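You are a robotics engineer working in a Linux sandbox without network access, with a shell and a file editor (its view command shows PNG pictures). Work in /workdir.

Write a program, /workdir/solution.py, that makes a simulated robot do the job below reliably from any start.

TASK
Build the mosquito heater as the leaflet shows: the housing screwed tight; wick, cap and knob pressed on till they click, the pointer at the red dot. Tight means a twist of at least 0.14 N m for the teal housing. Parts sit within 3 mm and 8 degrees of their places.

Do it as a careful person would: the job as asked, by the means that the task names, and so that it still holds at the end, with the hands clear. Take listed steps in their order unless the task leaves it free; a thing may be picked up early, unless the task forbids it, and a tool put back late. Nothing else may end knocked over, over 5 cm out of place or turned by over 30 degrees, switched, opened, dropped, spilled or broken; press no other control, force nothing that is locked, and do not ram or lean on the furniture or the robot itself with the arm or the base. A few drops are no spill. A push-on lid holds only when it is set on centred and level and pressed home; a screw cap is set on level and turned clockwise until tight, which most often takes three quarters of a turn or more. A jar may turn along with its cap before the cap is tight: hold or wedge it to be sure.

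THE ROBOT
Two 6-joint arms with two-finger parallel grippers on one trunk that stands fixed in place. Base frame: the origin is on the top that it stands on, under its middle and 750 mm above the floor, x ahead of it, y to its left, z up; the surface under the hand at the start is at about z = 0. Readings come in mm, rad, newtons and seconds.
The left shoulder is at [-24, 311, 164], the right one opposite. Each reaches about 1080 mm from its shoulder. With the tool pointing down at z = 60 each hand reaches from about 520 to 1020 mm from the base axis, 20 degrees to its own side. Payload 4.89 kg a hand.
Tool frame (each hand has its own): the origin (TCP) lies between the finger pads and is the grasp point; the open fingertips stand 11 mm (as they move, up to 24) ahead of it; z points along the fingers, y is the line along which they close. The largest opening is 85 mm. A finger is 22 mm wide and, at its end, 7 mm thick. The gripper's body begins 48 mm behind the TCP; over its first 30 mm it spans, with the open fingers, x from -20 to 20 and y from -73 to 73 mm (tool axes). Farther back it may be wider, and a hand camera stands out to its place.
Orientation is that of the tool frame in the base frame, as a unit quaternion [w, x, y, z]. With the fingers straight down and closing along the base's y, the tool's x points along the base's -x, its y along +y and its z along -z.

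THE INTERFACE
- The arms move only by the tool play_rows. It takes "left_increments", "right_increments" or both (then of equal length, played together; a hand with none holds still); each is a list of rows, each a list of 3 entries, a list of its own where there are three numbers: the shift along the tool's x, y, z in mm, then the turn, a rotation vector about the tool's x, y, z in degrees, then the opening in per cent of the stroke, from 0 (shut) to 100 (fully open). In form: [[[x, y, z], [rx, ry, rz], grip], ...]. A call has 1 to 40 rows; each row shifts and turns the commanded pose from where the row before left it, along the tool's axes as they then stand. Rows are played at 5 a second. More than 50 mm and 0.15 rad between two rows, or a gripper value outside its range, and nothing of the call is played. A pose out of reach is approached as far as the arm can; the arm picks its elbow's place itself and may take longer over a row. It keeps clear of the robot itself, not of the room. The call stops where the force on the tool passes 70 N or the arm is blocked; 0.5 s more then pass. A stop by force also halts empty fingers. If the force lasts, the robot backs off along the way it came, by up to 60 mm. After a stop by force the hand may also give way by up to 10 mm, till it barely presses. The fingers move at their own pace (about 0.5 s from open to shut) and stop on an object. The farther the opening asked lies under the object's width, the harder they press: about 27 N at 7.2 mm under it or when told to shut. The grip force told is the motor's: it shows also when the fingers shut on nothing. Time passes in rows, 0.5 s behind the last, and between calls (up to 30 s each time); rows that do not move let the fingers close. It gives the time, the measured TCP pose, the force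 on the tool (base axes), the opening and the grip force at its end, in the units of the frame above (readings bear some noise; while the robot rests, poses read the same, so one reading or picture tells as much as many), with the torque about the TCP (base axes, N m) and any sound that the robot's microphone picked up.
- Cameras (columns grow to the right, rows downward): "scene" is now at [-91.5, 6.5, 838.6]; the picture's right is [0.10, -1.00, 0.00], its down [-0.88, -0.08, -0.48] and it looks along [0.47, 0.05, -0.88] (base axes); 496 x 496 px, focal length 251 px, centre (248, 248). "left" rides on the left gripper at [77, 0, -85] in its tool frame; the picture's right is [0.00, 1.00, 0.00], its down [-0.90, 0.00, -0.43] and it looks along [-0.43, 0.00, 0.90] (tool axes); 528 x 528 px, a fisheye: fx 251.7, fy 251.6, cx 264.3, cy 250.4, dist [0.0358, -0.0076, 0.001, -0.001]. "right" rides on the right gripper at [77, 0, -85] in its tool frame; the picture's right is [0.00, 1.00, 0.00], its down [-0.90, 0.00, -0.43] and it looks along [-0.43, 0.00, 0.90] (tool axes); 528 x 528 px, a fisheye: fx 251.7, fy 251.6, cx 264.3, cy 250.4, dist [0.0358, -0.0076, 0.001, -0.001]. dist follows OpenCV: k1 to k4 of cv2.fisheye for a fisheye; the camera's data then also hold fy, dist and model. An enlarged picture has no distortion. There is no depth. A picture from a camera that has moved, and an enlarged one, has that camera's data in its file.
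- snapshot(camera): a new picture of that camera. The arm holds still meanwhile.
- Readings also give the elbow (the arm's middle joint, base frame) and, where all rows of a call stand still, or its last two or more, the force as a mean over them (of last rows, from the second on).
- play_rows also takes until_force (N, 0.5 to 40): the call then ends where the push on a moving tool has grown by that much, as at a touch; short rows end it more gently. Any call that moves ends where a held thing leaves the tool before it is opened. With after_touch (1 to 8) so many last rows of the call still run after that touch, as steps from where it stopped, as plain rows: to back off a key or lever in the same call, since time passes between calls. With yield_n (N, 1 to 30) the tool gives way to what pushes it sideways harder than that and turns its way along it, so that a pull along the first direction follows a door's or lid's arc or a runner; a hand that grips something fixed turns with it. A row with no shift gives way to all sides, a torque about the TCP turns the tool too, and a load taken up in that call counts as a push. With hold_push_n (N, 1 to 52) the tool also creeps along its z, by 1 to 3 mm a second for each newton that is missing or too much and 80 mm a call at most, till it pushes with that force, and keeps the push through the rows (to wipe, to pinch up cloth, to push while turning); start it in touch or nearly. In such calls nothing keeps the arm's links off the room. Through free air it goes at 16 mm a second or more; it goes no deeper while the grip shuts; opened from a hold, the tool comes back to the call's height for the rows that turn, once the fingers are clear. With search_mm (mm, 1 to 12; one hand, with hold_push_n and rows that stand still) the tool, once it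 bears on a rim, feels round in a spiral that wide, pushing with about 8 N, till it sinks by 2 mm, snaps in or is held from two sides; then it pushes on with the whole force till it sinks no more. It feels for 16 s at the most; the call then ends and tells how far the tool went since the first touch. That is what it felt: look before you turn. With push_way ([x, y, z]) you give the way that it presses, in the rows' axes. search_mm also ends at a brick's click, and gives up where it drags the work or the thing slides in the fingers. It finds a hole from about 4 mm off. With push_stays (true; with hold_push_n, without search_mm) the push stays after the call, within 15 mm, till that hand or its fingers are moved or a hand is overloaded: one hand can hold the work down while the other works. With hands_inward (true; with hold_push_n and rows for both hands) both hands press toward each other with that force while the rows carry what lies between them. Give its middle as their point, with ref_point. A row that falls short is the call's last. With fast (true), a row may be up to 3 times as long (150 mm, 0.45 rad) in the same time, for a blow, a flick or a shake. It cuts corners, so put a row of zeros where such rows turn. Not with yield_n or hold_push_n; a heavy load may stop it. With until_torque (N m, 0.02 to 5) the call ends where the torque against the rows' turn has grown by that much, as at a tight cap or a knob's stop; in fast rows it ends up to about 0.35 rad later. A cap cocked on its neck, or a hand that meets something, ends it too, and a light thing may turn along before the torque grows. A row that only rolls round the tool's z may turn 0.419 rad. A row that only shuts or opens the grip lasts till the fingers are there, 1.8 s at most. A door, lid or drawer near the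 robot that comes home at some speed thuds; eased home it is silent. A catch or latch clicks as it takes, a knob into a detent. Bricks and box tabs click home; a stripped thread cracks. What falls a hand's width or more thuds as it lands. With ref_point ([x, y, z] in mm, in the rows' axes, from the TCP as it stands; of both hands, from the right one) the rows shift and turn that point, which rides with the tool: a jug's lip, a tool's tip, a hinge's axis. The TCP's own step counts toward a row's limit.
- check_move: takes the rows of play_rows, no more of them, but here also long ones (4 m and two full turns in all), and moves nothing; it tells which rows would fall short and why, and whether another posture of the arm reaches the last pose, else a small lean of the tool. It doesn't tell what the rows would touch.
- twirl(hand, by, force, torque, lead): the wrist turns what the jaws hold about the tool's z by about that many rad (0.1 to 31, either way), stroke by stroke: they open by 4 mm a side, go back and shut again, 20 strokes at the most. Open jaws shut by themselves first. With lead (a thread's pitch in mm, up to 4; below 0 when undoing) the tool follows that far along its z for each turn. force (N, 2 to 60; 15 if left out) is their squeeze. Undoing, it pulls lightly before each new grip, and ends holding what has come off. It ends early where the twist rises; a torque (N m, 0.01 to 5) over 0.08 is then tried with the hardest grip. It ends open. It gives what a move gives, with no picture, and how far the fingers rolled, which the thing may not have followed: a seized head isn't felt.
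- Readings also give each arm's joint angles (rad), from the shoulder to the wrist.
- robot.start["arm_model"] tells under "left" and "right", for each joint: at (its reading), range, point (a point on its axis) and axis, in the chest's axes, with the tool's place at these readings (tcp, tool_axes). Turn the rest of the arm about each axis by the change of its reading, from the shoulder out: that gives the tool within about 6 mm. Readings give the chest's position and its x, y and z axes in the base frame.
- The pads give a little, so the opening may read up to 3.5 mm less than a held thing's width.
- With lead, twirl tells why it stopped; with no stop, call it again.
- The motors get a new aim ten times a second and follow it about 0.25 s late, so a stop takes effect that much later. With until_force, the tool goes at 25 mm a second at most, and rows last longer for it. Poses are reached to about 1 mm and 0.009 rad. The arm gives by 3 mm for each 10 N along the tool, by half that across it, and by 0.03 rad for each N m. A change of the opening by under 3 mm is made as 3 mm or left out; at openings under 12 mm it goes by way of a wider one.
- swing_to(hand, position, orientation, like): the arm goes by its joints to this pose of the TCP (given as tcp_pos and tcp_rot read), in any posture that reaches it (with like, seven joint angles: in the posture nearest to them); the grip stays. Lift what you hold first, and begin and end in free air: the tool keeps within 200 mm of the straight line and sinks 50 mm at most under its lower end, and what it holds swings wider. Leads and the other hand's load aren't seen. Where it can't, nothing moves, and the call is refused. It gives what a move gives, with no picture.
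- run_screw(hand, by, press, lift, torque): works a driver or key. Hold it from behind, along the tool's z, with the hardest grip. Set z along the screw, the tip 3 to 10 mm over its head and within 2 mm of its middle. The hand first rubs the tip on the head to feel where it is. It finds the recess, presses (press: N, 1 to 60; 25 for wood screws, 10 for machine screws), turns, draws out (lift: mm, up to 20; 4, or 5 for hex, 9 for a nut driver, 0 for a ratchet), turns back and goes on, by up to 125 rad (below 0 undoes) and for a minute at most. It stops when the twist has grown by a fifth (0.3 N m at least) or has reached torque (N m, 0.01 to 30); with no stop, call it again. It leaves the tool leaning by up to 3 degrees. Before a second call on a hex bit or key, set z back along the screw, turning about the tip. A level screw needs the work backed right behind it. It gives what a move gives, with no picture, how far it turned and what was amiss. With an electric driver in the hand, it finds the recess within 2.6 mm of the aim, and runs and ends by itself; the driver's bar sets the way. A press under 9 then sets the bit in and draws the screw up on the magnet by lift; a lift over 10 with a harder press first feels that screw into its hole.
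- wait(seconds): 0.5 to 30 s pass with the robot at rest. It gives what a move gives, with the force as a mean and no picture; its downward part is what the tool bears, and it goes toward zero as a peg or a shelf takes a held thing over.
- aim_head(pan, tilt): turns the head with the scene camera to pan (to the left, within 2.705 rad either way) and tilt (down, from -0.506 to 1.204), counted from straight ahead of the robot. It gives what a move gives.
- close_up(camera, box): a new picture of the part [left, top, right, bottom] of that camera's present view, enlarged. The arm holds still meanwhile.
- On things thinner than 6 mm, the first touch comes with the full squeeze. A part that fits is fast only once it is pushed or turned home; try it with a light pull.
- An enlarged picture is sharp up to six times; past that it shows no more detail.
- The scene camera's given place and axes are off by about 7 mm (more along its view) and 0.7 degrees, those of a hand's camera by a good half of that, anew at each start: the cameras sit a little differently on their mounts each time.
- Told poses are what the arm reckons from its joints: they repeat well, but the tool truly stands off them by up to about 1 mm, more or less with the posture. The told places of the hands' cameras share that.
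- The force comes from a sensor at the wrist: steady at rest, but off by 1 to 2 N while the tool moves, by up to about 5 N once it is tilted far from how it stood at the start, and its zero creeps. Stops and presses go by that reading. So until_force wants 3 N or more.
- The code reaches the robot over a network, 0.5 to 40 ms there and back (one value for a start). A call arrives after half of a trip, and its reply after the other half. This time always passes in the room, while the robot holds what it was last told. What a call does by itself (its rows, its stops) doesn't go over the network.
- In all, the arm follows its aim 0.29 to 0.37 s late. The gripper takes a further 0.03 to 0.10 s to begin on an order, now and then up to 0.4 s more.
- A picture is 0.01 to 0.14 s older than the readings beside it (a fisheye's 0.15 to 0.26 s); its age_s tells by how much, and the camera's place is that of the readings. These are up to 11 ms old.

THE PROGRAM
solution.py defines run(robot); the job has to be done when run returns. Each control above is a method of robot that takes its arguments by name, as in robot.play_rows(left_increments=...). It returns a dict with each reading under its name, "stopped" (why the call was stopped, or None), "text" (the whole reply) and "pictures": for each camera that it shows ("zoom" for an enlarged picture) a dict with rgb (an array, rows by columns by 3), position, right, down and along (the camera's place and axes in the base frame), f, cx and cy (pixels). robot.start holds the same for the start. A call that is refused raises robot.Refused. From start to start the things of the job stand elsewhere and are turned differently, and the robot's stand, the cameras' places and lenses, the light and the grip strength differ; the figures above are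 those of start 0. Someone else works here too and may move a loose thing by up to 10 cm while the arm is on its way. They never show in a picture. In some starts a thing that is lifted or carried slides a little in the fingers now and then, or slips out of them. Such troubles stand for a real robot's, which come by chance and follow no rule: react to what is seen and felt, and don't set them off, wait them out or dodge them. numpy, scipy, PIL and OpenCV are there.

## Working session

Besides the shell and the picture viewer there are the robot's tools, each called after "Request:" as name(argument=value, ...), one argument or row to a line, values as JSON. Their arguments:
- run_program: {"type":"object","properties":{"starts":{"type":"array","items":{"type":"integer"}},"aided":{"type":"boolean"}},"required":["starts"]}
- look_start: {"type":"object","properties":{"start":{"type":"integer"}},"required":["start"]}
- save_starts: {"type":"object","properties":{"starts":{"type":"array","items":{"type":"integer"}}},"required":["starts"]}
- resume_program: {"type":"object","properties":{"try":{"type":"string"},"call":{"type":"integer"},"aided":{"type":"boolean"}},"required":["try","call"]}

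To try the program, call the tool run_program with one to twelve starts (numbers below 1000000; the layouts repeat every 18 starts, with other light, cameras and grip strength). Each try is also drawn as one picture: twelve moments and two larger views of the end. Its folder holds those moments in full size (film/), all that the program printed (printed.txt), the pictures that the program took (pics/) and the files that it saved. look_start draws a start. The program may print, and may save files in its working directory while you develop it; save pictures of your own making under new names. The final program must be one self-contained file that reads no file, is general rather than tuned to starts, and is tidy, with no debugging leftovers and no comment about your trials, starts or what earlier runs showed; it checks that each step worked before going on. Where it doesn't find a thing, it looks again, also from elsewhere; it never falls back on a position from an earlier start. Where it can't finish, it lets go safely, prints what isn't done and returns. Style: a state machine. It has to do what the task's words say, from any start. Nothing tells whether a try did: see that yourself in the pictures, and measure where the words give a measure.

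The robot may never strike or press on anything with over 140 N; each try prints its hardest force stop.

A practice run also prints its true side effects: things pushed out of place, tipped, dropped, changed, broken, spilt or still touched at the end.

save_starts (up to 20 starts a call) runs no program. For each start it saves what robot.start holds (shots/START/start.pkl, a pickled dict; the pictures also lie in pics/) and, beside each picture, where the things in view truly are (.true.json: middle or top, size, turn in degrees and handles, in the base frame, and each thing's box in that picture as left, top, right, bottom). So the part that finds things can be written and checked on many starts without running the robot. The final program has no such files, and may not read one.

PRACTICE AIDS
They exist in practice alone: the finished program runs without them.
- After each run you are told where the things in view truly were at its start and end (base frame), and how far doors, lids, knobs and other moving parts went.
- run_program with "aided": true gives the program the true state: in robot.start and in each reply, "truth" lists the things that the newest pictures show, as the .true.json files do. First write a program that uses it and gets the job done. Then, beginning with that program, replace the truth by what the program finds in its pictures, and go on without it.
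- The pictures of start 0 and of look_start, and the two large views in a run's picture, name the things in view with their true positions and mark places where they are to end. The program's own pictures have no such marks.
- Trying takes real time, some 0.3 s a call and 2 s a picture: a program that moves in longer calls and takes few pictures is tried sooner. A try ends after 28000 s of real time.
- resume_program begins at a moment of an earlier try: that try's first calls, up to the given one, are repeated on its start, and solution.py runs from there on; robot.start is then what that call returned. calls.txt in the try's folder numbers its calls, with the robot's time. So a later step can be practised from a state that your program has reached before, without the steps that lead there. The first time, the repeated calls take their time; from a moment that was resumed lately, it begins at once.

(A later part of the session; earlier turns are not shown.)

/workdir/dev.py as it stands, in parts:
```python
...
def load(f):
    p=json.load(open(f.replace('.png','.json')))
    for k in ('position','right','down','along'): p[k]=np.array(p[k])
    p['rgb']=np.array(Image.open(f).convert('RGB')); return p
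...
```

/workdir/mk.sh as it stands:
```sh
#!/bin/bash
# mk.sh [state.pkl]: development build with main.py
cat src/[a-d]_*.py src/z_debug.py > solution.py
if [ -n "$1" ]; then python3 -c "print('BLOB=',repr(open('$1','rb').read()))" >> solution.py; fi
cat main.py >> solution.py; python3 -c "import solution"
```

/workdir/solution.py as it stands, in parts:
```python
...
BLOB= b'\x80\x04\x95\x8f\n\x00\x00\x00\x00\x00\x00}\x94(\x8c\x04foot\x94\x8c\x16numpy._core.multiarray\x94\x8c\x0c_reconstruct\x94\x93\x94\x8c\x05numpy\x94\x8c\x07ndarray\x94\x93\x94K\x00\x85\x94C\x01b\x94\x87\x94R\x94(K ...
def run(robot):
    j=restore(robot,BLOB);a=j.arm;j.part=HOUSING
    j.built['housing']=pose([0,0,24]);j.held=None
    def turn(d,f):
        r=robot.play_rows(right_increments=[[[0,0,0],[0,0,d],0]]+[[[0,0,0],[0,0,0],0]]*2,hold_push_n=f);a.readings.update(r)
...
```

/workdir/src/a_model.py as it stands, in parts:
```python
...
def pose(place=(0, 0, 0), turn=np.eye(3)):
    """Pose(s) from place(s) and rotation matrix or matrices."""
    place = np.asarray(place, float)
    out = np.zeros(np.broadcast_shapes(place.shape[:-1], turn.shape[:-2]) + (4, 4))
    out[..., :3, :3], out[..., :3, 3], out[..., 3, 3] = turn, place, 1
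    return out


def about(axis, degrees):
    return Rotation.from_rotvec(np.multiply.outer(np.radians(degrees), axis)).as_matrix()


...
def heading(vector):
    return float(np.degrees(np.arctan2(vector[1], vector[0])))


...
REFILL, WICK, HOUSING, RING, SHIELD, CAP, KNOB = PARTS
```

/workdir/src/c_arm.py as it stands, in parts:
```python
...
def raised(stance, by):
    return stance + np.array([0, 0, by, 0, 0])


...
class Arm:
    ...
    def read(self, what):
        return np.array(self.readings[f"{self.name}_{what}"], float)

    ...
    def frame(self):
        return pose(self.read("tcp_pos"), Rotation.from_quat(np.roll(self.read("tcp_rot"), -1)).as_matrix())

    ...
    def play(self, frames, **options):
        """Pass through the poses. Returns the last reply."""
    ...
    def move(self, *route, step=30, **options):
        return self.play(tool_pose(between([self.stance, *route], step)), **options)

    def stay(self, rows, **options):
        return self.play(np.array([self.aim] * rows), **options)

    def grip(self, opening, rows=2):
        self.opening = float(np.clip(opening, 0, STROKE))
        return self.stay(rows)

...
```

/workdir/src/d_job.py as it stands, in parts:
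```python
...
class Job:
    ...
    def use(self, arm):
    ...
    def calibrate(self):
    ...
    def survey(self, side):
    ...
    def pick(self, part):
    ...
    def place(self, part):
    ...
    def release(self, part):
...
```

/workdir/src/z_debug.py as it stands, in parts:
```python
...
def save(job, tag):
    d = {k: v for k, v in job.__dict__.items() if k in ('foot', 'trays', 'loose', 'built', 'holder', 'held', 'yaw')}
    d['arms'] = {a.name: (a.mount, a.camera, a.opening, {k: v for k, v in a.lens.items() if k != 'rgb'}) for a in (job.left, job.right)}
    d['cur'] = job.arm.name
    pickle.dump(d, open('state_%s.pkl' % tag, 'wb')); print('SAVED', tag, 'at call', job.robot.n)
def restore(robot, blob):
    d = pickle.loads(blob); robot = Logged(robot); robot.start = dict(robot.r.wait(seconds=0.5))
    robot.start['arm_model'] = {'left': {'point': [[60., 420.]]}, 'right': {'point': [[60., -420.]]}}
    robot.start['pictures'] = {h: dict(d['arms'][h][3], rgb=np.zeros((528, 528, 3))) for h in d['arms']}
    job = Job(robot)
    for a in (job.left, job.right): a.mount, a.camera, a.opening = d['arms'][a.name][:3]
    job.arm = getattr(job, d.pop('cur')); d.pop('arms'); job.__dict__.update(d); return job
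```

```bash
cd /workdir && cat src/c_arm.py src/d_job.py src/z_debug.py
```

```text
# ---------------------------------------------------------------- the arms
# A stance is (x, y, z, yaw, pitch) of the tool. Yaw is the heading of the
# camera's side; a positive pitch leans the wrist toward that side.

STROKE = 85.0
PAD_HALF, PAD_LENGTH = 11.0, 37.5
FINGERS_DOWN = np.diag([1.0, -1.0, -1.0])


def tool_pose(stance):
    stance = np.asarray(stance, float)
    return pose(stance[..., :3], about(Z, stance[..., 3]) @ about(Y, stance[..., 4]) @ FINGERS_DOWN)


def raised(stance, by):
    return stance + np.array([0, 0, by, 0, 0])


def between(stances, step, turn=7.5):
    """Stances along a route, at most one step and one turn apart, without the first."""
    out = []
    for a, b in zip(stances, stances[1:]):
        gap = np.subtract(b, a)
        count = int(max(np.linalg.norm(gap[:3]) / step, np.linalg.norm(gap[3:]) / turn)) + 1
        out.extend(np.linspace(a, b, count + 1)[1:])
    return np.array(out)


def tip_reach(opening):
    """How far the fingertips stand ahead of the TCP; the fingers swing on links."""
    return np.sqrt(57.15 ** 2 - (opening / 2 - 5.4) ** 2) - 32.7


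def pad_reach(angle):
    """How far a pad's rounded end reaches from its middle, at an angle to the finger."""
    return 4 + 7 * (abs(np.cos(np.radians(angle))) + abs(np.sin(np.radians(angle))))


def hand_balls(opening):
    """The gripper, its camera and the wrist as balls (x, y, z, radius) in the tool frame."""
    tip, inner = tip_reach(opening), opening / 2
    finger = [(x, inner + 3.5, tip - z, 3.5) for x in (-7.5, 0, 7.5) for z in (3.5, 10, 18, 26, 34)]
    finger += [(x, inner + 9, tip - z, 5) for x in (-5, 5) for z in (11, 20, 30)]
    low, high = np.array([inner + 25, tip - 47]), np.array([56 + opening / 10, -62 - opening / 4])
    finger += [(x, *(low + t * (high - low)), 9) for x in (-9, 0, 9) for t in (0, 0.33, 0.66, 1)]
    finger += [(x, inner + 8, tip - 42, 8) for x in (-12, 12)]
    body = [(0, y, -68, 21) for y in (-22, 0, 22)] + [(0, 0, z, 41) for z in range(-120, -200, -18)]
    body += [(0, 0, z, 47) for z in (-205, -230, -255)]
    body += [(80, 0, -97, 21), (56, 0, -110, 14), (-40, -8, -100, 23), (-40, 8, -100, 23)]
    return np.array(finger + [(x, -y, z, r) for x, y, z, r in finger] + body, float)


def part_balls(shape, frame):
    """A round part's skin as balls of no radius."""
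    points = np.array([t @ (outer, 0, z) for _, outer, low, high in shape.tubes
                       for z in np.linspace(low, high, int((high - low) / 12) + 2)
                       for t in about(Z, np.arange(0, 360, 30))])
    return np.pad(to_world(frame, points), ((0, 0), (0, 1)))


class Arm:
    WRIST, WRIST_LINK, WRIST_OFFSET = 242.0, 100.0, 134.0
    GIVE = 0.3      # mm for each newton along the tool

    def __init__(self, robot, name, readings):
        self.robot, self.name, self.readings = robot, name, readings
        self.side = 1 if name == "left" else -1
        self.base = np.array(robot.start["arm_model"][name]["point"][0][:2])
        self.aim, self.aim_known = self.frame, True     # the pose that the rows have asked for
        self.opening = min(self.width, STROKE)
        self.lens = robot.start["pictures"][name]
        self.camera = np.linalg.inv(self.frame) @ View(self.lens, pose()).told
        self.mount, self.calibrated = pose(), False

    def read(self, what):
        return np.array(self.readings[f"{self.name}_{what}"], float)

    @property
    def frame(self):
        return pose(self.read("tcp_pos"), Rotation.from_quat(np.roll(self.read("tcp_rot"), -1)).as_matrix())

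    @property
    def width(self):
        return float(self.read("grip_width"))

    @property
    def stance(self):
        frame = self.aim
        pitch = np.degrees(np.arctan2(-frame[2, 0], -frame[2, 2]))
        return self.unwound(np.array([*frame[:3, 3], heading(frame[:3, 1]) + 90, pitch]))

    def bearing(self, stances):
        """Heading of the plane in which the arm bends."""
        out = on_axis(tool_pose(stances), -self.WRIST)[..., :2] - self.base
        sine = np.minimum(self.WRIST_OFFSET / np.linalg.norm(out, axis=-1), 1)
        return np.degrees(np.arctan2(out[..., 1], out[..., 0]) + self.side * np.arcsin(sine))

    def roll(self, stances):
        """Roughly the last joint's angle from the middle of its range."""
        return stances[..., 3] - self.bearing(stances) - 180 * self.side

    def unwound(self, stance):
        """The same pose with the yaw that the last joint can reach."""
        roll = self.roll(stance)
        return stance + np.array([0, 0, 0, wrapped(roll) - roll, 0])

    def balls(self, stances, carried):
        """Centres and radii of the balls that ride on the tool, and of those at the forearm's end."""
        frames, plane = tool_pose(stances), about(Z, self.bearing(stances))
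        normal = plane[..., 1]
        joint = on_axis(frames, -self.WRIST) + self.WRIST_LINK * unit(np.cross(normal, frames[..., :3, 2]))
        forearm = np.stack([joint + self.side * t * normal for t in (-15, 30, 80, 135)], -2)
        return (np.concatenate([to_world(frames, carried[:, :3]), forearm], -2),
                np.concatenate([carried[:, 3], [50] * 4]))

    def _rows(self, frames):
        steps = np.linalg.inv(np.concatenate([self.aim[None], frames[:-1]])) @ frames
        turns = Rotation.from_matrix(steps[:, :3, :3]).as_rotvec(degrees=True)
        return [[step[:3, 3].tolist(), turn.tolist(), float(100 * self.opening / STROKE)]
                for step, turn in zip(steps, turns)]

    def reaches(self, route):
        """Whether the arm can follow the route without meeting the robot or a joint's end."""
        for coarse in (1, 2, 4):
            stances = between([self.stance, *route], 90 * coarse, 30 * coarse)
            if len(stances) <= 40:
                break
        reply = self.robot.check_move(**{f"{self.name}_increments": self._rows(tool_pose(stances))})
        return "fall short" not in reply["text"]

    def play(self, frames, **options):
        """Pass through the poses. Returns the last reply."""
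        for first in range(0, len(frames), 40):
            batch = frames[first:first + 40]
            reply = self.robot.play_rows(**{f"{self.name}_increments": self._rows(batch)}, **options)
            self.readings.update(reply)
            self._track(batch[-1], reply["stopped"], "hold_push_n" in options)
            if reply["stopped"]:
                break
        return reply

    def _track(self, goal, stopped, pushed):
        """Update the aim. The joints stick a little, so one reading corrects it only in part."""
        actual, force = self.frame, self.read("ft_force")
        loaded = np.linalg.norm(force) > 6
        if pushed and not stopped:
            self.aim = shifted(goal, ((actual - goal)[2, 3] - self.GIVE * force[2]) * Z)
        elif stopped or np.linalg.norm((goal - actual)[:3, 3]) > (12 if loaded else 4):
            self.aim, self.aim_known = actual, False
        elif loaded:
            self.aim = goal
        else:
            travel = np.linalg.norm((goal - self.aim)[:3, 3])
            share = min(0.1 + np.sqrt(travel) / 25, 0.8) if self.aim_known else 1.0
            error = Rotation.from_matrix(actual[:3, :3] @ goal[:3, :3].T).as_rotvec()
            turn = Rotation.from_rotvec(error * (share / 2 if self.aim_known else 1)).as_matrix()
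            self.aim = pose(goal[:3, 3] + share * (actual - goal)[:3, 3], turn @ goal[:3, :3])
            self.aim_known = True

    def move(self, *route, step=30, **options):
        return self.play(tool_pose(between([self.stance, *route], step)), **options)

    def stay(self, rows, **options):
        return self.play(np.array([self.aim] * rows), **options)

    def grip(self, opening, rows=2):
        self.opening = float(np.clip(opening, 0, STROKE))
        return self.stay(rows)

    def look(self, point, radius):
        """An enlarged picture of what lies within a radius of a point."""
        lens, size = self.lens, self.lens["rgb"].shape[0]
        ray = to_local(self.frame @ self.camera @ self.mount, point)
        angle = np.arctan2(np.hypot(*ray[:2]), ray[2])
        angle *= 1 + sum(k * angle ** (2 * i + 2) for i, k in enumerate(lens["dist"]))
        half = int(np.clip(lens["f"] * np.arctan(radius / np.linalg.norm(ray)), size / 12, size / 3.4))
        middle = np.array([lens["cx"], lens["cy"]]) + lens["f"] * angle * unit(ray[:2])
        u, v = (int(c) for c in np.clip(middle, half, size - half))
        reply = self.robot.close_up(camera=self.name, box=[u - half, v - half, u + half, v + half])
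        return View(reply["pictures"]["zoom"], self.mount)

    def block_fingers(self, view):
        inner, tip = self.width / 2, tip_reach(self.width)
        for side in (-1, 1):
            view.block(to_world(self.frame, grid([-12, 12], side * np.array([inner - 1, inner + 13]),
                                                 [tip + 1, tip - PAD_LENGTH])))
            view.block(to_world(self.frame, grid([-19, 19], side * np.array([inner, inner + 33]),
                                                 [tip - PAD_LENGTH, tip - 60])))
        return view


# ------------------------------------------------------------- obstacles

@dataclass
class Block:
    frame: np.ndarray
    half: tuple

    def distance(self, points):
        over = np.abs(to_local(self.frame, points)) - self.half
        return np.linalg.norm(np.maximum(over, 0), axis=-1) + np.minimum(over.max(-1), 0)


@dataclass
class Post:
    frame: np.ndarray
    radius: float
    low: float
    high: float

    def distance(self, points):
        local = to_local(self.frame, points)
        out = np.hypot(local[..., 0], local[..., 1]) - self.radius
        up = np.maximum(self.low - local[..., 2], local[..., 2] - self.high)
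        return np.hypot(np.maximum(out, 0), np.maximum(up, 0)) + np.minimum(np.maximum(out, up), 0)


def robot_body(arms):
    """The table's top and the robot's own fixed parts: camera mast, its bracket, arm bases."""
    return [Block(pose((0, 0, -50)), (2000, 2000, 50)),
            Post(pose(), 58, 0, 46), Post(pose(), 50, 0, 80),
            Block(pose((-29, 0, 89)), (102, 29, 14)),
            Block(pose((-11, 0, 100), about(Y, -13)), (26, 19, 800)),
            *(Post(pose((*arm.base, 0)), 80, 0, 235) for arm in arms)]


def posts(shape, frame):
    return [Post(frame, outer + 1, low, high) for _, outer, low, high in shape.tubes]


def tray_blocks(frame):
    rims = [Block(frame @ pose(t @ (TRAY_HALF - 2, 0, 0), t), (3, TRAY_HALF, TRAY_RIM))
            for t in about(Z, [0, 90, 180, 270])]
    return rims + [Block(frame, (TRAY_HALF, TRAY_HALF, TRAY_FLOOR))]


def gaps(obstacles, arm, stances, carried):
    """The least gap to each obstacle over some stances."""
    centres, radii = arm.balls(np.asarray(stances), carried)
    return np.array([(obstacle.distance(centres) - radii).min() for obstacle in obstacles])


def crowding(gap):
    """A cost that grows as gaps narrow."""
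    return np.inf if gap.min() < 0.5 else float((np.maximum(15 - gap, 0) ** 2).sum())


# ----------------------------------------------------------------- the job

def resting(shape, places, way):
    """Poses of a round shape that stands, is upside down or lies with its middle over the places."""
    if way == "lying":
        turns, lift = about(Z, np.arange(0, 360, 10)) @ about(Y, 90), shape.radius
    else:
        turns, lift = about(Y, [0 if way == "standing" else 180]), shape.height / 2
    return pose(places[:, None] + lift * Z - turns[..., 2] * shape.height / 2, turns).reshape(-1, 4, 4)


def middle_of(part, frame):
    return on_axis(frame, part.shape.height / 2)


class Job:
    SURVEY_HEIGHT = 180.0

    def __init__(self, robot):
        self.robot = robot
        readings = dict(robot.start)
        self.left, self.right = Arm(robot, "left", readings), Arm(robot, "right", readings)
        self.arm = None
        self.foot = None
        self.trays, self.loose, self.built = {}, {}, {}
        self.holder = None
        self.held = None

    def obstacles(self, without=None):
        found = robot_body((self.left, self.right))
        found.append(Block(pose((211, 0, 0), about(Y, 27)) @ pose((100, 0, 0)), (100, 230, 300)))
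        for frame in self.trays.values():
            found += tray_blocks(frame)
        if self.holder is not None:
            found.append(Post(self.holder, HOLDER_RADIUS, -HOLDER_FLOOR, HOLDER_TOP - HOLDER_FLOOR))
        if self.foot is not None:
            found.append(Block(self.foot @ pose(FOOT_MIDDLE), FOOT_HALF + (1, 1, 0)))
            found += posts(self.assembly(), self.foot)
        for part in PARTS:
            if part.name in self.loose and part is not without:
                found += posts(part.shape, self.loose[part.name])
        return found

    def assembly(self):
        shape = FOOT
        for part in PARTS[:-1]:
            if part.name in self.built:
                shape = shape.stacked(part.shape, self.built[part.name][2, 3])
        return shape

    def floor(self, places):
        places = np.array(places, float)
        places[..., 2] = 0
        for tray in self.trays.values():
            places[np.abs(to_local(tray, places)[..., :2]).max(-1) < TRAY_HALF, 2] = TRAY_FLOOR
        return places

    def route_to(self, goal, then=()):
        arm, start = self.arm, self.arm.stance
        carried = hand_balls(arm.width)
        if self.held is not None:
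            carried = np.vstack([carried, part_balls(self.part.shape, self.held)])
        obstacles = self.obstacles()
        needed = np.minimum(gaps(obstacles, arm, [start, goal], carried) - 0.5, 10)
        tries = 0
        for lift, out in itertools.product(range(0, 200, 20), (None, 130, 180)):
            top = max(start[2], goal[2]) + lift
            route = [raised(start, top - start[2]), raised(goal, top - goal[2]), goal]
            if out:
                route.insert(1, np.r_[out, (route[0][1:] + route[1][1:]) / 2])
            if (gaps(obstacles, arm, between([start, *route], 8, 5), carried) >= needed).all():
                if arm.reaches([*route, *then]):
                    return route
                tries += 1
                if tries == 3:
                    break
        return None

    def go(self, goal):
        route = self.route_to(np.array(goal, float))
        if route is None:
            raise Setback("no clear way")
        self.follow(route)

    def follow(self, route):
        if self.arm.move(*route, step=30 if self.held is None else 20)["stopped"]:
            raise Setback("the arm was stopped on its way")

    def park(self, arm):
        here, s = arm.stance, arm.side
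        arm.move(raised(here, max(340 - here[2], 0)), (110, 170 * s, 480, 30 * s, 0),
                 (-40, 260 * s, 600, 30 * s, 0), (-90, 340 * s, 620, 30 * s, 0), step=40)

    def use(self, arm):
        self.park(self.left if arm is self.right else self.right)
        here, s = arm.stance, arm.side
        if here[2] > 550:
            route = [(-40, 260 * s, 600, 30 * s, 0), (110, 170 * s, 480, 30 * s, 0)]
        else:
            route = [raised(here, max(340 - here[2], 0)), (380, 250 * s, 360, 110 * s, 0)]
        arm.move(*route, (150, 0, 330, 0, 0), (110, 0, self.SURVEY_HEIGHT, 0, 0), step=40)
        self.arm = arm

    def calibrate(self):
        arm, shape = self.arm, self.assembly()
        heights = range(-24, 25, 8)
        fit = find_foot(arm.look(np.array([115.0, 0, 0]), 170), shape, heights)
        seen_from = np.linalg.inv(arm.frame)
        middle = to_world(fit.frame, FOOT_MIDDLE[None])[0]
        sights = []
        for dy, yaw in ((-55, 0), (55, 0), (0, 90), (0, 180)):
            arm.move((np.clip(middle[0], 115, 160), middle[1] + dy, 160, yaw * arm.side, 0))
            arm.stay(1)
            view = arm.block_fingers(arm.look(middle + shape.height / 3 * Z, 90))
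            fit = find_foot(view, shape, heights)
            print('cal', fit.frame[:3, 3], fit.score, fit.support)
            sights.append((view, fit))
        level = Freedom((X, Y), (Z,))
        first = shifted(sights[0][1].frame, -sights[0][1].frame[2, 3] * Z)

        def misses(x):
            arm.mount = pose(x[:3], Rotation.from_rotvec(x[3:6], degrees=True).as_matrix())
            self.foot = level.vary(first, x[6:])[0]
            for view, _ in sights:
                view.mount = arm.mount
            return np.concatenate([fit.misses(view, self.foot) / view.scale(middle) for view, fit in sights]
                                  + [x[:3] / 100, x[3:6] / 2])
        solution = least_squares(misses, np.zeros(9), loss="soft_l1", f_scale=0.3)
        print('mount', solution.x, np.median(np.abs(misses(solution.x))))

    def survey(self, side):
        self.go((85, 190 * side, self.SURVEY_HEIGHT, 0, 0))
        view = self.arm.block_fingers(self.arm.look(np.array([75.0, 190 * side, 0]), 165))
        tray = find_tray(view, side)
        self.trays[side] = tray.frame
        for part in (PARTS[:3] if side > 0 else PARTS[3:]):
            places = self.floor(WORK_AREA[WORK_AREA[:, 1] * side > 80])
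            if part is WICK:
                places = places + 3 * Z
            poses = pose(places)
            fit = best_fit(view, part.shape, poses[colour_share(view, part.shape, poses) > 0.5], Freedom((X, Y)), 2)
            print(part.name, fit.frame[:3, 3], fit.score)
            self.loose[part.name] = fit.frame
        if side > 0:
            self.holder = self.loose["wick"]

    def measure(self, part, frame, span=(5, 5, 2)):
        view = self.arm.block_fingers(self.arm.look(middle_of(part, frame), part.shape.reach + 8))
        freedom = Freedom((X, Y, Z))
        fit = best_fit(view, part.shape, freedom.around(frame, span, 1.5), freedom, 1.5)
        if part is KNOB:
            fit.frame = pointer_of(view, fit.frame)
        print('measure', part.name, fit.frame[:3, 3], '%.1f %.2f %.2f' % (heading(fit.frame[:3, 0]), fit.score, fit.support))
        return fit

    def measure_foot(self):
        shape = self.assembly()
        view = self.arm.block_fingers(self.arm.look(to_world(self.foot, np.array([[30, 0, 15 + shape.height / 3]]))[0], 72))
        if self.held is not None:
            view.block(part_balls(self.part.shape, self.arm.frame @ self.held)[:, :3])
        fit = best_fit(view, shape, FOOT_FREEDOM.around(self.foot, (3, 3, 0, 1.5), 1.5), FOOT_FREEDOM, 1.5)
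        print('foot', fit.frame[:3, 3], '%.1f %.2f %.2f' % (heading(fit.frame[:3, 0]), fit.score, fit.support))
        self.foot = fit.frame

    def measure_held(self):
        part, tool = self.part, self.arm.frame
        guess = tool @ self.held
        view = self.arm.look(middle_of(part, guess), part.shape.reach + 8)
        freedom = Freedom(tuple(tool[:3, :3].T), (tool[:3, 1],), (0, 0, part.tips + PAD_HALF), part.shape.reach)
        fit = best_fit(view, part.shape, freedom.around(guess, (5, 0, 6, part.shape.reach * 0.25), 1.2), freedom, 1.2)
        if part is KNOB:
            fit.frame = pointer_of(view, fit.frame)
        old, self.held = self.held, np.linalg.inv(tool) @ fit.frame
        print('held', part.name, self.held[:3, 3], (self.held - old)[:3, 3], 'tilt %.2f %.2f %.2f' % (self.tilt(self.held), fit.score, fit.support))

    @staticmethod
    def tilt(held):
        return float(np.degrees(np.arctan2(-held[0, 2], -held[2, 2])))

    def seat_stance(self, part, held, yaw, height):
        stance = np.array([0, 0, 0, yaw, self.tilt(held)])
        target = self.foot[:3, 3] + height * Z
        if part is KNOB:
            target = target + self.foot[:3, 0] * SHAFT[0]
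            stance[3] += wrapped(heading(-self.foot[:3, 1]) - heading((tool_pose(stance) @ held)[:3, 0]))
        stance[:3] = target - (tool_pose(stance) @ held)[:3, 3]
        return self.arm.unwound(stance)

    def stance_cost(self, stance, part, obstacles):
        column = [raised(stance, z) for z in (0, 10, 20, 35, 50)]
        if abs(self.arm.roll(stance)) > 165:
            return np.inf
        hand = np.vstack([hand_balls(part.width + 14), hand_balls(part.width)])
        return crowding(gaps(obstacles, self.arm, column, hand)) + 0.1 * abs(stance[3]) + 3 * abs(stance[4])

    def placings(self, part, held):
        obstacles = self.obstacles(part)
        stances = [self.seat_stance(part, held, yaw, part.seat) for yaw in range(0, 360, 360 if part is KNOB else 15)]
        return sorted(((self.stance_cost(s, part, obstacles), s) for s in stances), key=lambda c: c[0])

    def grasps(self, part, frame):
        obstacles, options = self.obstacles(part), []
        for yaw, pitch in itertools.product(range(0, 360, 15), (0, -8, 8, -16, 16)):
            stance = np.array([0, 0, 0, yaw, pitch], float)
            pad = on_axis(frame, part.tips + pad_reach(pitch))
            stance[:3] = pad - tool_pose(stance)[:3, 2] * (tip_reach(part.width) - PAD_HALF)
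            stance = self.arm.unwound(stance)
            cost = self.stance_cost(stance, part, obstacles)
            if part is KNOB and cost < np.inf:
                cost += self.placings(part, np.linalg.inv(tool_pose(stance)) @ frame)[0][0]
            if cost < np.inf:
                options.append((cost, stance))
        return sorted(options, key=lambda c: c[0])

    def pick(self, part):
        arm, self.part = self.arm, part
        frame = self.loose[part.name]
        arm.grip(part.width + 14)
        over = part.shape.height - part.tips + 15
        for cost, stance in self.grasps(part, frame)[:12]:
            route = self.route_to(raised(stance, over), [stance])
            print('grasp', cost, stance, route is not None)
            if route:
                break
        self.follow(route)
        arm.stay(1)
        seen = self.measure(part, frame).frame
        if part is KNOB:
            frame = seen
            stance = self.grasps(part, frame)[0][1]
            self.go(raised(stance, over))
            seen = self.measure(part, frame).frame
        stance[:3] += (seen - frame)[:3, 3]
        arm.move(raised(stance, over - 5))
        arm.move(stance, step=4, until_force=6)
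        arm.grip(0, 3)
        self.held = np.linalg.inv(arm.frame) @ seen
        del self.loose[part.name]
        arm.move(raised(stance, 55 if part is WICK else 20), step=6)
        self.measure_held()

    def place(self, part):
        arm = self.arm
        clear = max(part.entry, self.assembly().height if part is not KNOB else 0) - part.seat
        for cost, stance in self.placings(part, self.held)[:12]:
            route = self.route_to(raised(stance, clear + 30), [stance])
            print('place', cost, stance, route is not None)
            if route:
                break
        self.follow(route)
        arm.stay(1)
        self.measure_foot()
        self.measure_held()
        self.yaw = stance[3]
        arm.move(self.seat_stance(part, self.held, self.yaw, part.seat + clear + 8), step=8)
        self.measure_foot()
        arm.move(self.seat_stance(part, self.held, self.yaw, part.entry + 4), step=4, until_force=5)
        print('bottom', (arm.frame @ self.held)[:3, 3] - self.foot[:3, 3])
        arm.move(self.seat_stance(part, self.held, self.yaw, part.seat - 4), step=1.4, until_force=4)
        print('bottom', (arm.frame @ self.held)[:3, 3] - self.foot[:3, 3])

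    def release(self, part):
        arm = self.arm
        frame = arm.frame @ self.held
        arm.grip(part.width + 14, 3)
        self.held = None
        arm.move(raised(arm.stance, part.shape.height - part.tips + 15), step=8)
        fit = self.measure(part, pose(frame[:3, 3]), (3, 3, 5))
        self.built[part.name] = np.linalg.inv(self.foot) @ fit.frame
        print('built', part.name, self.built[part.name][:3, 3], heading(self.built[part.name][:3, 0]))


# ---- development logging
import pickle, traceback
np.set_printoptions(precision=2, suppress=True, linewidth=170)
class Logged:
    def __init__(s, robot): s.r, s.start, s.Refused, s.n = robot, robot.start, robot.Refused, 0
    def __getattr__(s, name):
        def call(**kw):
            r = getattr(s.r, name)(**kw); s.n += 1
            if 'clock' in r:
                h = kw.get('hand') or ('left' if 'left_increments' in kw else 'right')
                opts = {k: v for k, v in kw.items() if 'increments' not in k}
                extra = [l for l in r['text'].split('\n') if not l.startswith(('left_', 'right_', 'chest', 'head', 'clock', 'truth', 'left joints', 'right joints'))]
                if opts or extra or r['stopped'] or np.linalg.norm(r[h + '_ft_force']) > 3:
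                    print(' #%d %s t%.0f' % (s.n, h[0], r['clock']), r[h + '_tcp_pos'], 'F', r[h + '_ft_force'], 'T', r[h + '_ft_torque'], 'w', r[h + '_grip_width'], r[h + '_finger_force'], *[v for v in opts.values() if not isinstance(v, list)], *[e.replace('; the commanded pose now lies on the row\'s line, as far along as the tool got', '').replace('the force on the tool changed by as much as was asked','touch') for e in extra], '| STOP' if r['stopped'] else '')
            return r
        return call
def save(job, tag):
    d = {k: v for k, v in job.__dict__.items() if k in ('foot', 'trays', 'loose', 'built', 'holder', 'held', 'yaw')}
    d['arms'] = {a.name: (a.mount, a.camera, a.opening, {k: v for k, v in a.lens.items() if k != 'rgb'}) for a in (job.left, job.right)}
    d['cur'] = job.arm.name
    pickle.dump(d, open('state_%s.pkl' % tag, 'wb')); print('SAVED', tag, 'at call', job.robot.n)
def restore(robot, blob):
    d = pickle.loads(blob); robot = Logged(robot); robot.start = dict(robot.r.wait(seconds=0.5))
    robot.start['arm_model'] = {'left': {'point': [[60., 420.]]}, 'right': {'point': [[60., -420.]]}}
    robot.start['pictures'] = {h: dict(d['arms'][h][3], rgb=np.zeros((528, 528, 3))) for h in d['arms']}
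    job = Job(robot)
    for a in (job.left, job.right): a.mount, a.camera, a.opening = d['arms'][a.name][:3]
    job.arm = getattr(job, d.pop('cur')); d.pop('arms'); job.__dict__.update(d); return job
```

Request:
resume_program(
  try="010_start15",
  call=125,
)

```text
start 15: the program ran to its end; ended at 271 s after 43 calls; force stops 0; side effects: none; picture: runs/011_start15/film.png
truly, at the start (base frame, mm): heater foot middle [142.0, -22.0, 19.0], turned -91.0 degrees; yellow refill middle [12.0, 227.0, 33.0], turned -96.0 degrees; clay heating ring middle [13.0, -197.0, 13.0], turned -87.0 degrees; heat shield middle [18.0, -272.0, 14.0], turned -87.0 degrees; wick middle [4.0, 153.0, 48.0], turned -96.0 degrees; teal housing middle [85.0, 204.0, 42.0], turned -96.0 degrees; vented cap middle [89.0, -203.0, 20.0], turned -87.0 degrees; timer knob middle [93.0, -278.0, 13.0], turned -17.0 degrees; heater leaflet middle [310.0, -10.0, 133.0], turned -90.0 degrees; laundry tray middle [560.0, -10.0, 20.0], turned -90.0 degrees; yellow long-sleeved t-shirt middle [565.0, -156.0, 24.0], its own corners (two of the hem, then the upper outer ends) [[627.0, -116.0, 9.0], [631.0, -156.0, 6.0], [601.0, -235.0, 8.0], [488.0, -148.0, 6.0]], the middle of its top edge [589.0, -238.0, 6.0], 18% lying open; folded teal t-shirt middle [305.0, -598.0, 31.0], turned -89.0 degrees; folded teal t-shirt middle [314.0, -593.0, 10.0], turned -91.0 degrees; red t-shirt middle [552.0, 140.0, 23.0], its own corners (two of the hem, then the upper outer ends) [[636.0, 108.0, 7.0], [553.0, 95.0, 26.0], [521.0, 188.0, 6.0], [629.0, 24.0, 6.0]], the middle of its top edge [461.0, 146.0, 8.0], 25% lying open
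truly, at the end (base frame, mm): heater foot middle [139.0, -21.0, 19.0], turned -96.0 degrees; clay heating ring middle [13.0, -197.0, 13.0], turned -87.0 degrees; heat shield middle [18.0, -272.0, 14.0], turned -87.0 degrees; wick middle [142.0, 12.0, 74.0], turned -128.0 degrees; teal housing middle [143.0, 12.0, 62.0], turned -94.0 degrees; vented cap middle [89.0, -203.0, 20.0], turned -87.0 degrees; timer knob middle [93.0, -278.0, 13.0], turned -17.0 degrees; heater leaflet middle [310.0, -10.0, 133.0], turned -90.0 degrees; refill tray middle [48.0, 188.0, 27.0], turned -96.0 degrees; heater parts tray middle [56.0, -235.0, 6.0], turned -87.0 degrees; laundry tray middle [560.0, -10.0, 20.0], turned -90.0 degrees; red t-shirt middle [552.0, 140.0, 23.0], its own corners (two of the hem, then the upper outer ends) [[636.0, 108.0, 7.0], [553.0, 95.0, 26.0], [521.0, 188.0, 6.0], [629.0, 24.0, 6.0]], the middle of its top edge [461.0, 146.0, 8.0], 25% lying open
-39.9 76.0 23.7 -0.06  | -43.8 73.4 22.2 0.01  | -47.9 73.3 24.2 0.01  | -51.8 73.3 24.5 0.02  | -56.1 73.3 24.7 0.02  | -59.8 73.2 24.5 0.01  | -61.3 73.1 26.8 0.02  | -62.8 73.0 24.5 0.05  | -64.2 73.0 23.7 0.08  | -65.8 72.9 23.9 0.08  | -67.2 72.9 24.2 0.08  | -68.8 72.7 27.1 0.09  | -70.0 72.7 24.5 0.11  | -72.0 72.6 24.3 0.12  | -73.2 72.5 24.6 0.14  | -74.6 71.7 24.7 0.1  | -76.0 71.4 24.2 0.16  | -77.7 71.4 24.3 0.16  | -78.9 71.3 23.9 0.16  | -80.5 71.0 24.1 0.19  | -82.0 71.0 26.7 0.21  | -83.7 71.0 26.7 0.23  | -85.1 70.9 27.0 0.24  | -86.8 70.9 26.2 0.23  | -88.1 70.9 25.5 0.24  | -89.4 70.8 25.8 0.25  | -90.8 70.7 23.8 0.29  | -91.8 70.4 25.2 0.52  | back
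-91.8 70.3 26.1 0.01  | -91.6 70.2 26.8 -0.24  | -90.5 70.1 25.7 -0.26  | -89.5 70.1 26.2 -0.28  | -88.4 70.0 22.7 -0.21  | -87.2 69.9 23.6 -0.29  | -86.4 69.4 23.1 -0.28  | -85.3 69.2 23.2 -0.26  | -84.5 69.2 23.1 -0.26  | -83.4 69.1 25.2 -0.27  | [141.75  12.66   0.31] -95.84165156603682
```

```bash
cd /workdir && grep -n "T \[" runs/010_start15/printed.txt | tail -12; cat > main.py <<'EOF'
def run(robot):
    j=restore(robot,BLOB);a=j.arm;j.part=HOUSING
    def truth():
        t=robot.snapshot(camera='right')['truth']
        return [(x['name'][:6],x.get('middle'),x.get('turn', x.get('turned'))) for x in t if x['name'] in('heater foot','teal housing')]
    print([x for x in robot.snapshot(camera='right')['truth'] if x['name']=='teal housing'])
    def turn(d,f):
        r=robot.play_rows(right_increments=[[[0,0,0],[0,0,d],0]]+[[[0,0,0],[0,0,0],0]]*2,**(dict(hold_push_n=f) if f else {}));a.readings.update(r)
        print('%.1f'%heading(a.frame[:3,0]),a.frame[2,3],a.read('ft_force'),a.read('ft_torque')[2],r.get('heard',''),truth())
    turn(0,10)
    turn(16,10)
    for i in range(12):
        turn(3,10)
        if a.read('ft_torque')[2]>.9:break
    print('back')
    for i in range(5):turn(-3,10)
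EOF
./mk.sh runs/009_start15/state_housing.pkl
```

```text
20: #20 r t180 [141.3, 13.9, 84.3] F [1.0, -4.3, 8.7] T [-0.22, 0.22, 0.02] w 56.8 35.9 10 0.2 
22: #21 r t182 [140.2, 14.1, 83.8] F [-4.5, -5.2, 9.5] T [-0.25, 0.18, 0.05] w 56.8 35.7 10 0.2 
24: #22 r t184 [139.6, 14.8, 83.5] F [-6.4, -1.6, 8.8] T [-0.06, 0.27, 0.04] w 56.8 36.0 10 0.2 
26: #23 r t186 [140.1, 16.1, 83.1] F [-7.0, 3.1, 10.0] T [0.02, 0.19, 0.03] w 56.8 36.2 10 0.2 
29: #28 r t196 [144.0, 11.9, 81.5] F [-0.8, -1.0, 5.4] T [0.03, -0.14, -0.01] w 57.1 35.0 
30: #29 r t198 [143.9, 11.7, 81.1] F [-1.8, -2.1, 7.7] T [-0.14, -0.05, 0.01] w 57.1 35.6 10 0.2 
32: #30 r t200 [143.9, 11.6, 80.6] F [-1.6, -2.5, 7.4] T [-0.13, -0.01, 0.03] w 57.1 35.5 10 0.2 
34: #31 r t202 [143.7, 11.7, 80.3] F [-1.5, -3.3, 10.6] T [-0.16, -0.01, 0.01] w 57.1 35.5 10 0.2 
36: #32 r t203 [143.6, 11.9, 80.0] F [-4.3, -0.6, 10.0] T [-0.17, -0.07, 0.02] w 57.1 35.9 10 0.2 
39: #38 r t216 [143.1, 12.6, 76.3] F [-1.8, -2.9, 10.1] T [-0.08, -0.08, 0.02] w 57.5 35.4 10 0.2 
41: #39 r t218 [142.9, 13.0, 76.1] F [-0.5, 1.3, -0.5] T [-0.1, 0.0, -0.12] w 57.5 35.8 10 0.2 stopped in row 6 (right hand): the torque grew by the amount asked; the commanded pose is now the measured one | STOP
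43: #40 r t219 [142.9, 13.0, 76.1] F [-1.0, 1.1, -0.4] T [-0.05, 0.02, -0.13] w 57.5 35.7 1 
```

Request:
resume_program(
  try="010_start15",
  call=125,
  aided=true,
)

```text
start 15: the program ran to its end; ended at 242 s after 40 calls; force stops 0; side effects: mh hood is still touched; picture: runs/012_start15/film.png
truly, at the start (base frame, mm): heater foot middle [142.0, -22.0, 19.0], turned -91.0 degrees; yellow refill middle [12.0, 227.0, 33.0], turned -96.0 degrees; clay heating ring middle [13.0, -197.0, 13.0], turned -87.0 degrees; heat shield middle [18.0, -272.0, 14.0], turned -87.0 degrees; wick middle [4.0, 153.0, 48.0], turned -96.0 degrees; teal housing middle [85.0, 204.0, 42.0], turned -96.0 degrees; vented cap middle [89.0, -203.0, 20.0], turned -87.0 degrees; timer knob middle [93.0, -278.0, 13.0], turned -17.0 degrees; heater leaflet middle [310.0, -10.0, 133.0], turned -90.0 degrees; laundry tray middle [560.0, -10.0, 20.0], turned -90.0 degrees; yellow long-sleeved t-shirt middle [565.0, -156.0, 24.0], its own corners (two of the hem, then the upper outer ends) [[627.0, -116.0, 9.0], [631.0, -156.0, 6.0], [601.0, -235.0, 8.0], [488.0, -148.0, 6.0]], the middle of its top edge [589.0, -238.0, 6.0], 18% lying open; folded teal t-shirt middle [305.0, -598.0, 31.0], turned -89.0 degrees; folded teal t-shirt middle [314.0, -593.0, 10.0], turned -91.0 degrees; red t-shirt middle [552.0, 140.0, 23.0], its own corners (two of the hem, then the upper outer ends) [[636.0, 108.0, 7.0], [553.0, 95.0, 26.0], [521.0, 188.0, 6.0], [629.0, 24.0, 6.0]], the middle of its top edge [461.0, 146.0, 8.0], 25% lying open
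truly, at the end (base frame, mm): heater foot middle [137.0, -21.0, 19.0], turned -98.0 degrees; clay heating ring middle [13.0, -197.0, 13.0], turned -87.0 degrees; heat shield middle [18.0, -272.0, 14.0], turned -87.0 degrees; wick middle [142.0, 12.0, 74.0], turned -136.0 degrees; teal housing middle [142.0, 12.0, 62.0], turned -91.0 degrees; vented cap middle [89.0, -203.0, 20.0], turned -87.0 degrees; timer knob middle [93.0, -278.0, 13.0], turned -17.0 degrees; heater leaflet middle [310.0, -10.0, 133.0], turned -90.0 degrees; refill tray middle [48.0, 188.0, 27.0], turned -96.0 degrees; heater parts tray middle [56.0, -235.0, 6.0], turned -87.0 degrees; laundry tray middle [560.0, -10.0, 20.0], turned -90.0 degrees; red t-shirt middle [552.0, 140.0, 23.0], its own corners (two of the hem, then the upper outer ends) [[636.0, 108.0, 7.0], [553.0, 95.0, 26.0], [521.0, 188.0, 6.0], [629.0, 24.0, 6.0]], the middle of its top edge [461.0, 146.0, 8.0], 25% lying open
[{'name': 'teal housing', 'centre': [142.0, 12.0, 62.0], 'size': [58.0, 58.0, 74.0], 'yaw': -55.0, 'tilt': 0, 'foot_top_z': [25.0, 99.0]}]
-39.8 76.2 [-1.6 -2.9 10.1] 0.01  [('heater', None, None), ('teal h', None, None)]
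-55.9 76.1 [-1.  -2.2  7.7] 0.02  [('heater', None, None), ('teal h', None, None)]
-59.1 76.0 [ 0.8 -0.9  9.7] 0.04  [('heater', None, None), ('teal h', None, None)]
-61.8 76.0 [ 1.2 -0.9 10.6] 0.05  [('heater', None, None), ('teal h', None, None)]
-64.8 76.0 [ 1.9 -0.2  6.9] 0.09  [('heater', None, None), ('teal h', None, None)]
-67.6 76.0 [ 1.1 -0.1  9.7] 0.11  [('heater', None, None), ('teal h', None, None)]
-70.5 75.9 [ 1.7 -0.1  9.9] 0.16  [('heater', None, None), ('teal h', None, None)]
-73.7 75.9 [ 1.2 -0.6  9.9] 0.18  [('heater', None, None), ('teal h', None, None)]
-76.4 75.9 [ 0.9 -0.8 10.2] 0.21  [('heater', None, None), ('teal h', None, None)]
-79.7 75.8 [ 1.6 -0.2 10.3] 0.22  [('heater', None, None), ('teal h', None, None)]
-82.3 75.8 [ 1.5 -0.5 10.4] 0.23  [('heater', None, None), ('teal h', None, None)]
-85.4 75.8 [ 1.5 -0.4  9.5] 0.24  [('heater', None, None), ('teal h', None, None)]
-88.5 75.7 [-0.4 -3.5 10.9] 0.19  [('heater', None, None), ('teal h', None, None)]
-91.5 75.6 [-2.7 -0.9 11.2] 0.22  [('heater', None, None), ('teal h', None, None)]
back
-89.4 75.6 [-3.1 -0.9 11.2] -0.24  [('heater', None, None), ('teal h', None, None)]
-86.6 75.7 [-2.9 -1.  10.1] -0.24  [('heater', None, None), ('teal h', None, None)]
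-83.5 75.7 [ 1.1 -0.2 10.3] -0.25  [('heater', None, None), ('teal h', None, None)]
-80.3 75.7 [-1.6  2.4 10. ] -0.24  [('heater', None, None), ('teal h', None, None)]
-77.3 75.8 [-1.7  1.4  9.9] -0.21  [('heater', None, None), ('teal h', None, None)]
```

```bash
cd /workdir && ls runs/012_start15/pics | head -50; python3 - <<'EOF'
import json,glob
for f in sorted(glob.glob('runs/012_start15/pics/*.true.json')):
    t=json.load(open(f))
    t=t if isinstance(t,list) else t.get('things',t)
    print(f[-22:],[(x['name'][:6],x['centre'],x['yaw']) for x in t if x['name'] in('heater foot','teal housing','wick')])
EOF
```

```text
157_right.json
157_right.png
159_right.json
159_right.png
161_right.json
161_right.png
163_right.json
163_right.png
165_right.json
165_right.png
167_right.json
167_right.png
169_right.json
169_right.png
172_right.json
172_right.png
174_right.json
174_right.png
176_right.json
176_right.png
178_right.json
178_right.png
180_right.json
180_right.png
182_right.json
182_right.png
184_right.json
184_right.png
186_right.json
186_right.png
188_right.json
188_right.png
190_right.json
190_right.png
193_right.json
193_right.png
195_right.json
195_right.png
197_right.json
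197_right.png
```

```bash
cd /workdir && cat > main.py <<'EOF'
def run(robot):
    j=restore(robot,BLOB);a=j.arm;j.part=HOUSING
    def truth():
        t=robot.snapshot(camera='right')['truth']
        return [(x['name'][:4],x['yaw']) for x in t if x['name'] in('heater foot','teal housing','wick')]
    def turn(d,f):
        r=robot.play_rows(right_increments=[[[0,0,0],[0,0,d],0]]+[[[0,0,0],[0,0,0],0]]*2,**(dict(hold_push_n=f) if f else {}));a.readings.update(r)
        print('%.1f'%heading(a.frame[:3,0]),a.frame[2,3],a.read('ft_force'),a.read('ft_torque')[2],[l for l in r['text'].split('\n') if 'heard' in l],truth())
    turn(0,16)
    turn(16,16)
    for i in range(16):
        turn(4,16)
        if a.read('ft_torque')[2]>.9:break
    print('back')
    for i in range(8):turn(-4,16)
EOF
./mk.sh runs/009_start15/state_housing.pkl
```

```text
(no output)
```

Request:
resume_program(
  try="010_start15",
  call=125,
  aided=true,
)

```text
start 15: the program ran to its end; ended at 251 s after 53 calls; force stops 0; side effects: mh hood is still touched; picture: runs/013_start15/film.png
truly, at the start (base frame, mm): heater foot middle [142.0, -22.0, 19.0], turned -91.0 degrees; yellow refill middle [12.0, 227.0, 33.0], turned -96.0 degrees; clay heating ring middle [13.0, -197.0, 13.0], turned -87.0 degrees; heat shield middle [18.0, -272.0, 14.0], turned -87.0 degrees; wick middle [4.0, 153.0, 48.0], turned -96.0 degrees; teal housing middle [85.0, 204.0, 42.0], turned -96.0 degrees; vented cap middle [89.0, -203.0, 20.0], turned -87.0 degrees; timer knob middle [93.0, -278.0, 13.0], turned -17.0 degrees; heater leaflet middle [310.0, -10.0, 133.0], turned -90.0 degrees; laundry tray middle [560.0, -10.0, 20.0], turned -90.0 degrees; yellow long-sleeved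 t-shirt middle [565.0, -156.0, 24.0], its own corners (two of the hem, then the upper outer ends) [[627.0, -116.0, 9.0], [631.0, -156.0, 6.0], [601.0, -235.0, 8.0], [488.0, -148.0, 6.0]], the middle of its top edge [589.0, -238.0, 6.0], 18% lying open; folded teal t-shirt middle [305.0, -598.0, 31.0], turned -89.0 degrees; folded teal t-shirt middle [314.0, -593.0, 10.0], turned -91.0 degrees; red t-shirt middle [552.0, 140.0, 23.0], its own corners (two of the hem, then the upper outer ends) [[636.0, 108.0, 7.0], [553.0, 95.0, 26.0], [521.0, 188.0, 6.0], [629.0, 24.0, 6.0]], the middle of its top edge [461.0, 146.0, 8.0], 25% lying open
truly, at the end (base frame, mm): heater foot middle [123.0, -16.0, 19.0], turned -123.0 degrees; clay heating ring middle [13.0, -197.0, 13.0], turned -87.0 degrees; heat shield middle [18.0, -272.0, 14.0], turned -87.0 degrees; wick middle [142.0, 13.0, 74.0], turned -160.0 degrees; teal housing middle [142.0, 13.0, 62.0], turned -98.0 degrees; vented cap middle [89.0, -203.0, 20.0], turned -87.0 degrees; timer knob middle [93.0, -278.0, 13.0], turned -17.0 degrees; heater leaflet middle [310.0, -10.0, 133.0], turned -90.0 degrees; refill tray middle [48.0, 188.0, 27.0], turned -96.0 degrees; heater parts tray middle [56.0, -235.0, 6.0], turned -87.0 degrees; laundry tray middle [560.0, -10.0, 20.0], turned -90.0 degrees; red t-shirt middle [552.0, 140.0, 23.0], its own corners (two of the hem, then the upper outer ends) [[636.0, 108.0, 7.0], [553.0, 95.0, 26.0], [521.0, 188.0, 6.0], [629.0, 24.0, 6.0]], the middle of its top edge [461.0, 146.0, 8.0], 25% lying open
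-39.8 76.2 [-2.4 -4.5 15.9] 0.01 [] [('heat', -96.0), ('wick', -133.0), ('teal', -55.0)]
-55.7 76.0 [-1.5 -4.8 16. ] 0.01 [] [('heat', -96.0), ('wick', -133.0), ('teal', -71.0)]
-59.8 76.0 [ 0.2 -2.  15.1] 0.03 [] [('heat', -96.0), ('wick', -133.0), ('teal', -75.0)]
-63.8 75.9 [ 0.7 -2.5 15.7] 0.07 [] [('heat', -96.0), ('wick', -133.0), ('teal', -79.0)]
-67.7 75.9 [ 0.8 -2.7 15.8] 0.11 [] [('heat', -96.0), ('wick', -133.0), ('teal', -83.0)]
-71.3 75.8 [ 0.2 -3.1 17.9] 0.13 [] [('heat', -96.0), ('wick', -133.0), ('teal', -86.0)]
-75.4 75.8 [ 0.6 -2.6 18. ] 0.2 [] [('heat', -96.0), ('wick', -133.0), ('teal', -90.0)]
-79.6 75.7 [ 0.6 -2.6 16. ] 0.23 [] [('heat', -96.0), ('wick', -133.0), ('teal', -95.0)]
-83.7 75.7 [ 0.1 -2.  16. ] 0.24 [] [('heat', -96.0), ('wick', -133.0), ('teal', -98.0)]
-87.4 75.4 [-0.4 -0.8 14.8] 0.25 [] [('heat', -96.0), ('wick', -133.0), ('teal', -101.0)]
-91.0 75.2 [-0.5  2.6 14.7] 0.55 [] [('heat', -98.0), ('wick', -135.0), ('teal', -103.0)]
-95.2 74.8 [-3.1  0.  15.6] 0.39 [] [('heat', -101.0), ('wick', -138.0), ('teal', -106.0)]
-99.1 74.3 [-5.   1.7 18.1] 0.51 [] [('heat', -104.0), ('wick', -141.0), ('teal', -109.0)]
-102.7 74.1 [-2.8 -0.8 18.3] 0.5 [] [('heat', -108.0), ('wick', -145.0), ('teal', -113.0)]
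-106.8 74.2 [-2.4  3.9 17.5] 0.53 [] [('heat', -112.0), ('wick', -149.0), ('teal', -117.0)]
-110.9 74.2 [-0.5  1.4 17.8] 0.5 [] [('heat', -116.0), ('wick', -153.0), ('teal', -121.0)]
-114.9 74.1 [ 0.4  1.3 18. ] 0.54 [] [('heat', -120.0), ('wick', -156.0), ('teal', -125.0)]
-119.1 73.8 [-0.7  2.4 17.4] 0.52 [] [('heat', -123.0), ('wick', -160.0), ('teal', -129.0)]
back
-116.4 73.8 [-1.1  1.3 17.2] -0.29 [] [('heat', -123.0), ('wick', -160.0), ('teal', -126.0)]
-112.4 73.9 [-0.9  0.9 17.8] -0.29 [] [('heat', -123.0), ('wick', -160.0), ('teal', -122.0)]
-108.6 73.9 [-0.1  2.2 17.8] -0.24 [] [('heat', -123.0), ('wick', -160.0), ('teal', -118.0)]
-104.6 73.9 [-0.4  0.7 17.2] -0.19 [] [('heat', -123.0), ('wick', -160.0), ('teal', -114.0)]
-100.1 74.0 [-0.5  1.2 17.5] -0.16 [] [('heat', -123.0), ('wick', -160.0), ('teal', -110.0)]
-96.1 74.0 [-2.4  3.7 17.4] -0.13 [] [('heat', -123.0), ('wick', -160.0), ('teal', -106.0)]
-92.3 74.0 [-2.7  3.6 16.6] -0.09 [] [('heat', -123.0), ('wick', -160.0), ('teal', -102.0)]
-88.1 74.0 [-4.9  0.9 18.3] -0.08 [] [('heat', -123.0), ('wick', -160.0), ('teal', -98.0)]
```

```bash
cd /workdir && cat > main.py <<'EOF'
def run(robot):
    j=restore(robot,BLOB);a=j.arm;j.part=HOUSING
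    j.built['housing']=pose([0,0,24.5]);j.held=None
    def turn(d,f):
        r=a.play(np.array([a.aim@pose(turn=about(Z,d))]*3),hold_push_n=f)
    turn(0,16);turn(16,16)
    for i in range(16):
        turn(4,16)
        if a.read('ft_torque')[2]>.32:break
    a.grip(72);a.move(raised(a.stance,50),step=8)
    j.use(j.left);j.calibrate();j.survey(-1)
    save(j,'left')
    for part in (RING,SHIELD):
        j.pick(part);j.place(part);j.release(part);save(j,part.name)
    a=j.arm
    for part in (CAP,KNOB):
        j.pick(part);j.place(part);save(j,'pre'+part.name)
        for f in (6,10,14,18,22,26):
            r=a.stay(4,hold_push_n=f,push_way=(-a.aim[2,:3]).tolist())
            print('bottom', (a.frame @ j.held)[:3, 3] - j.foot[:3, 3])
            if 'heard' in r['text']:break
        j.release(part);save(j,part.name)
    a.move(raised(a.stance,150))
EOF
./mk.sh runs/009_start15/state_housing.pkl
```

```text
(no output)
```

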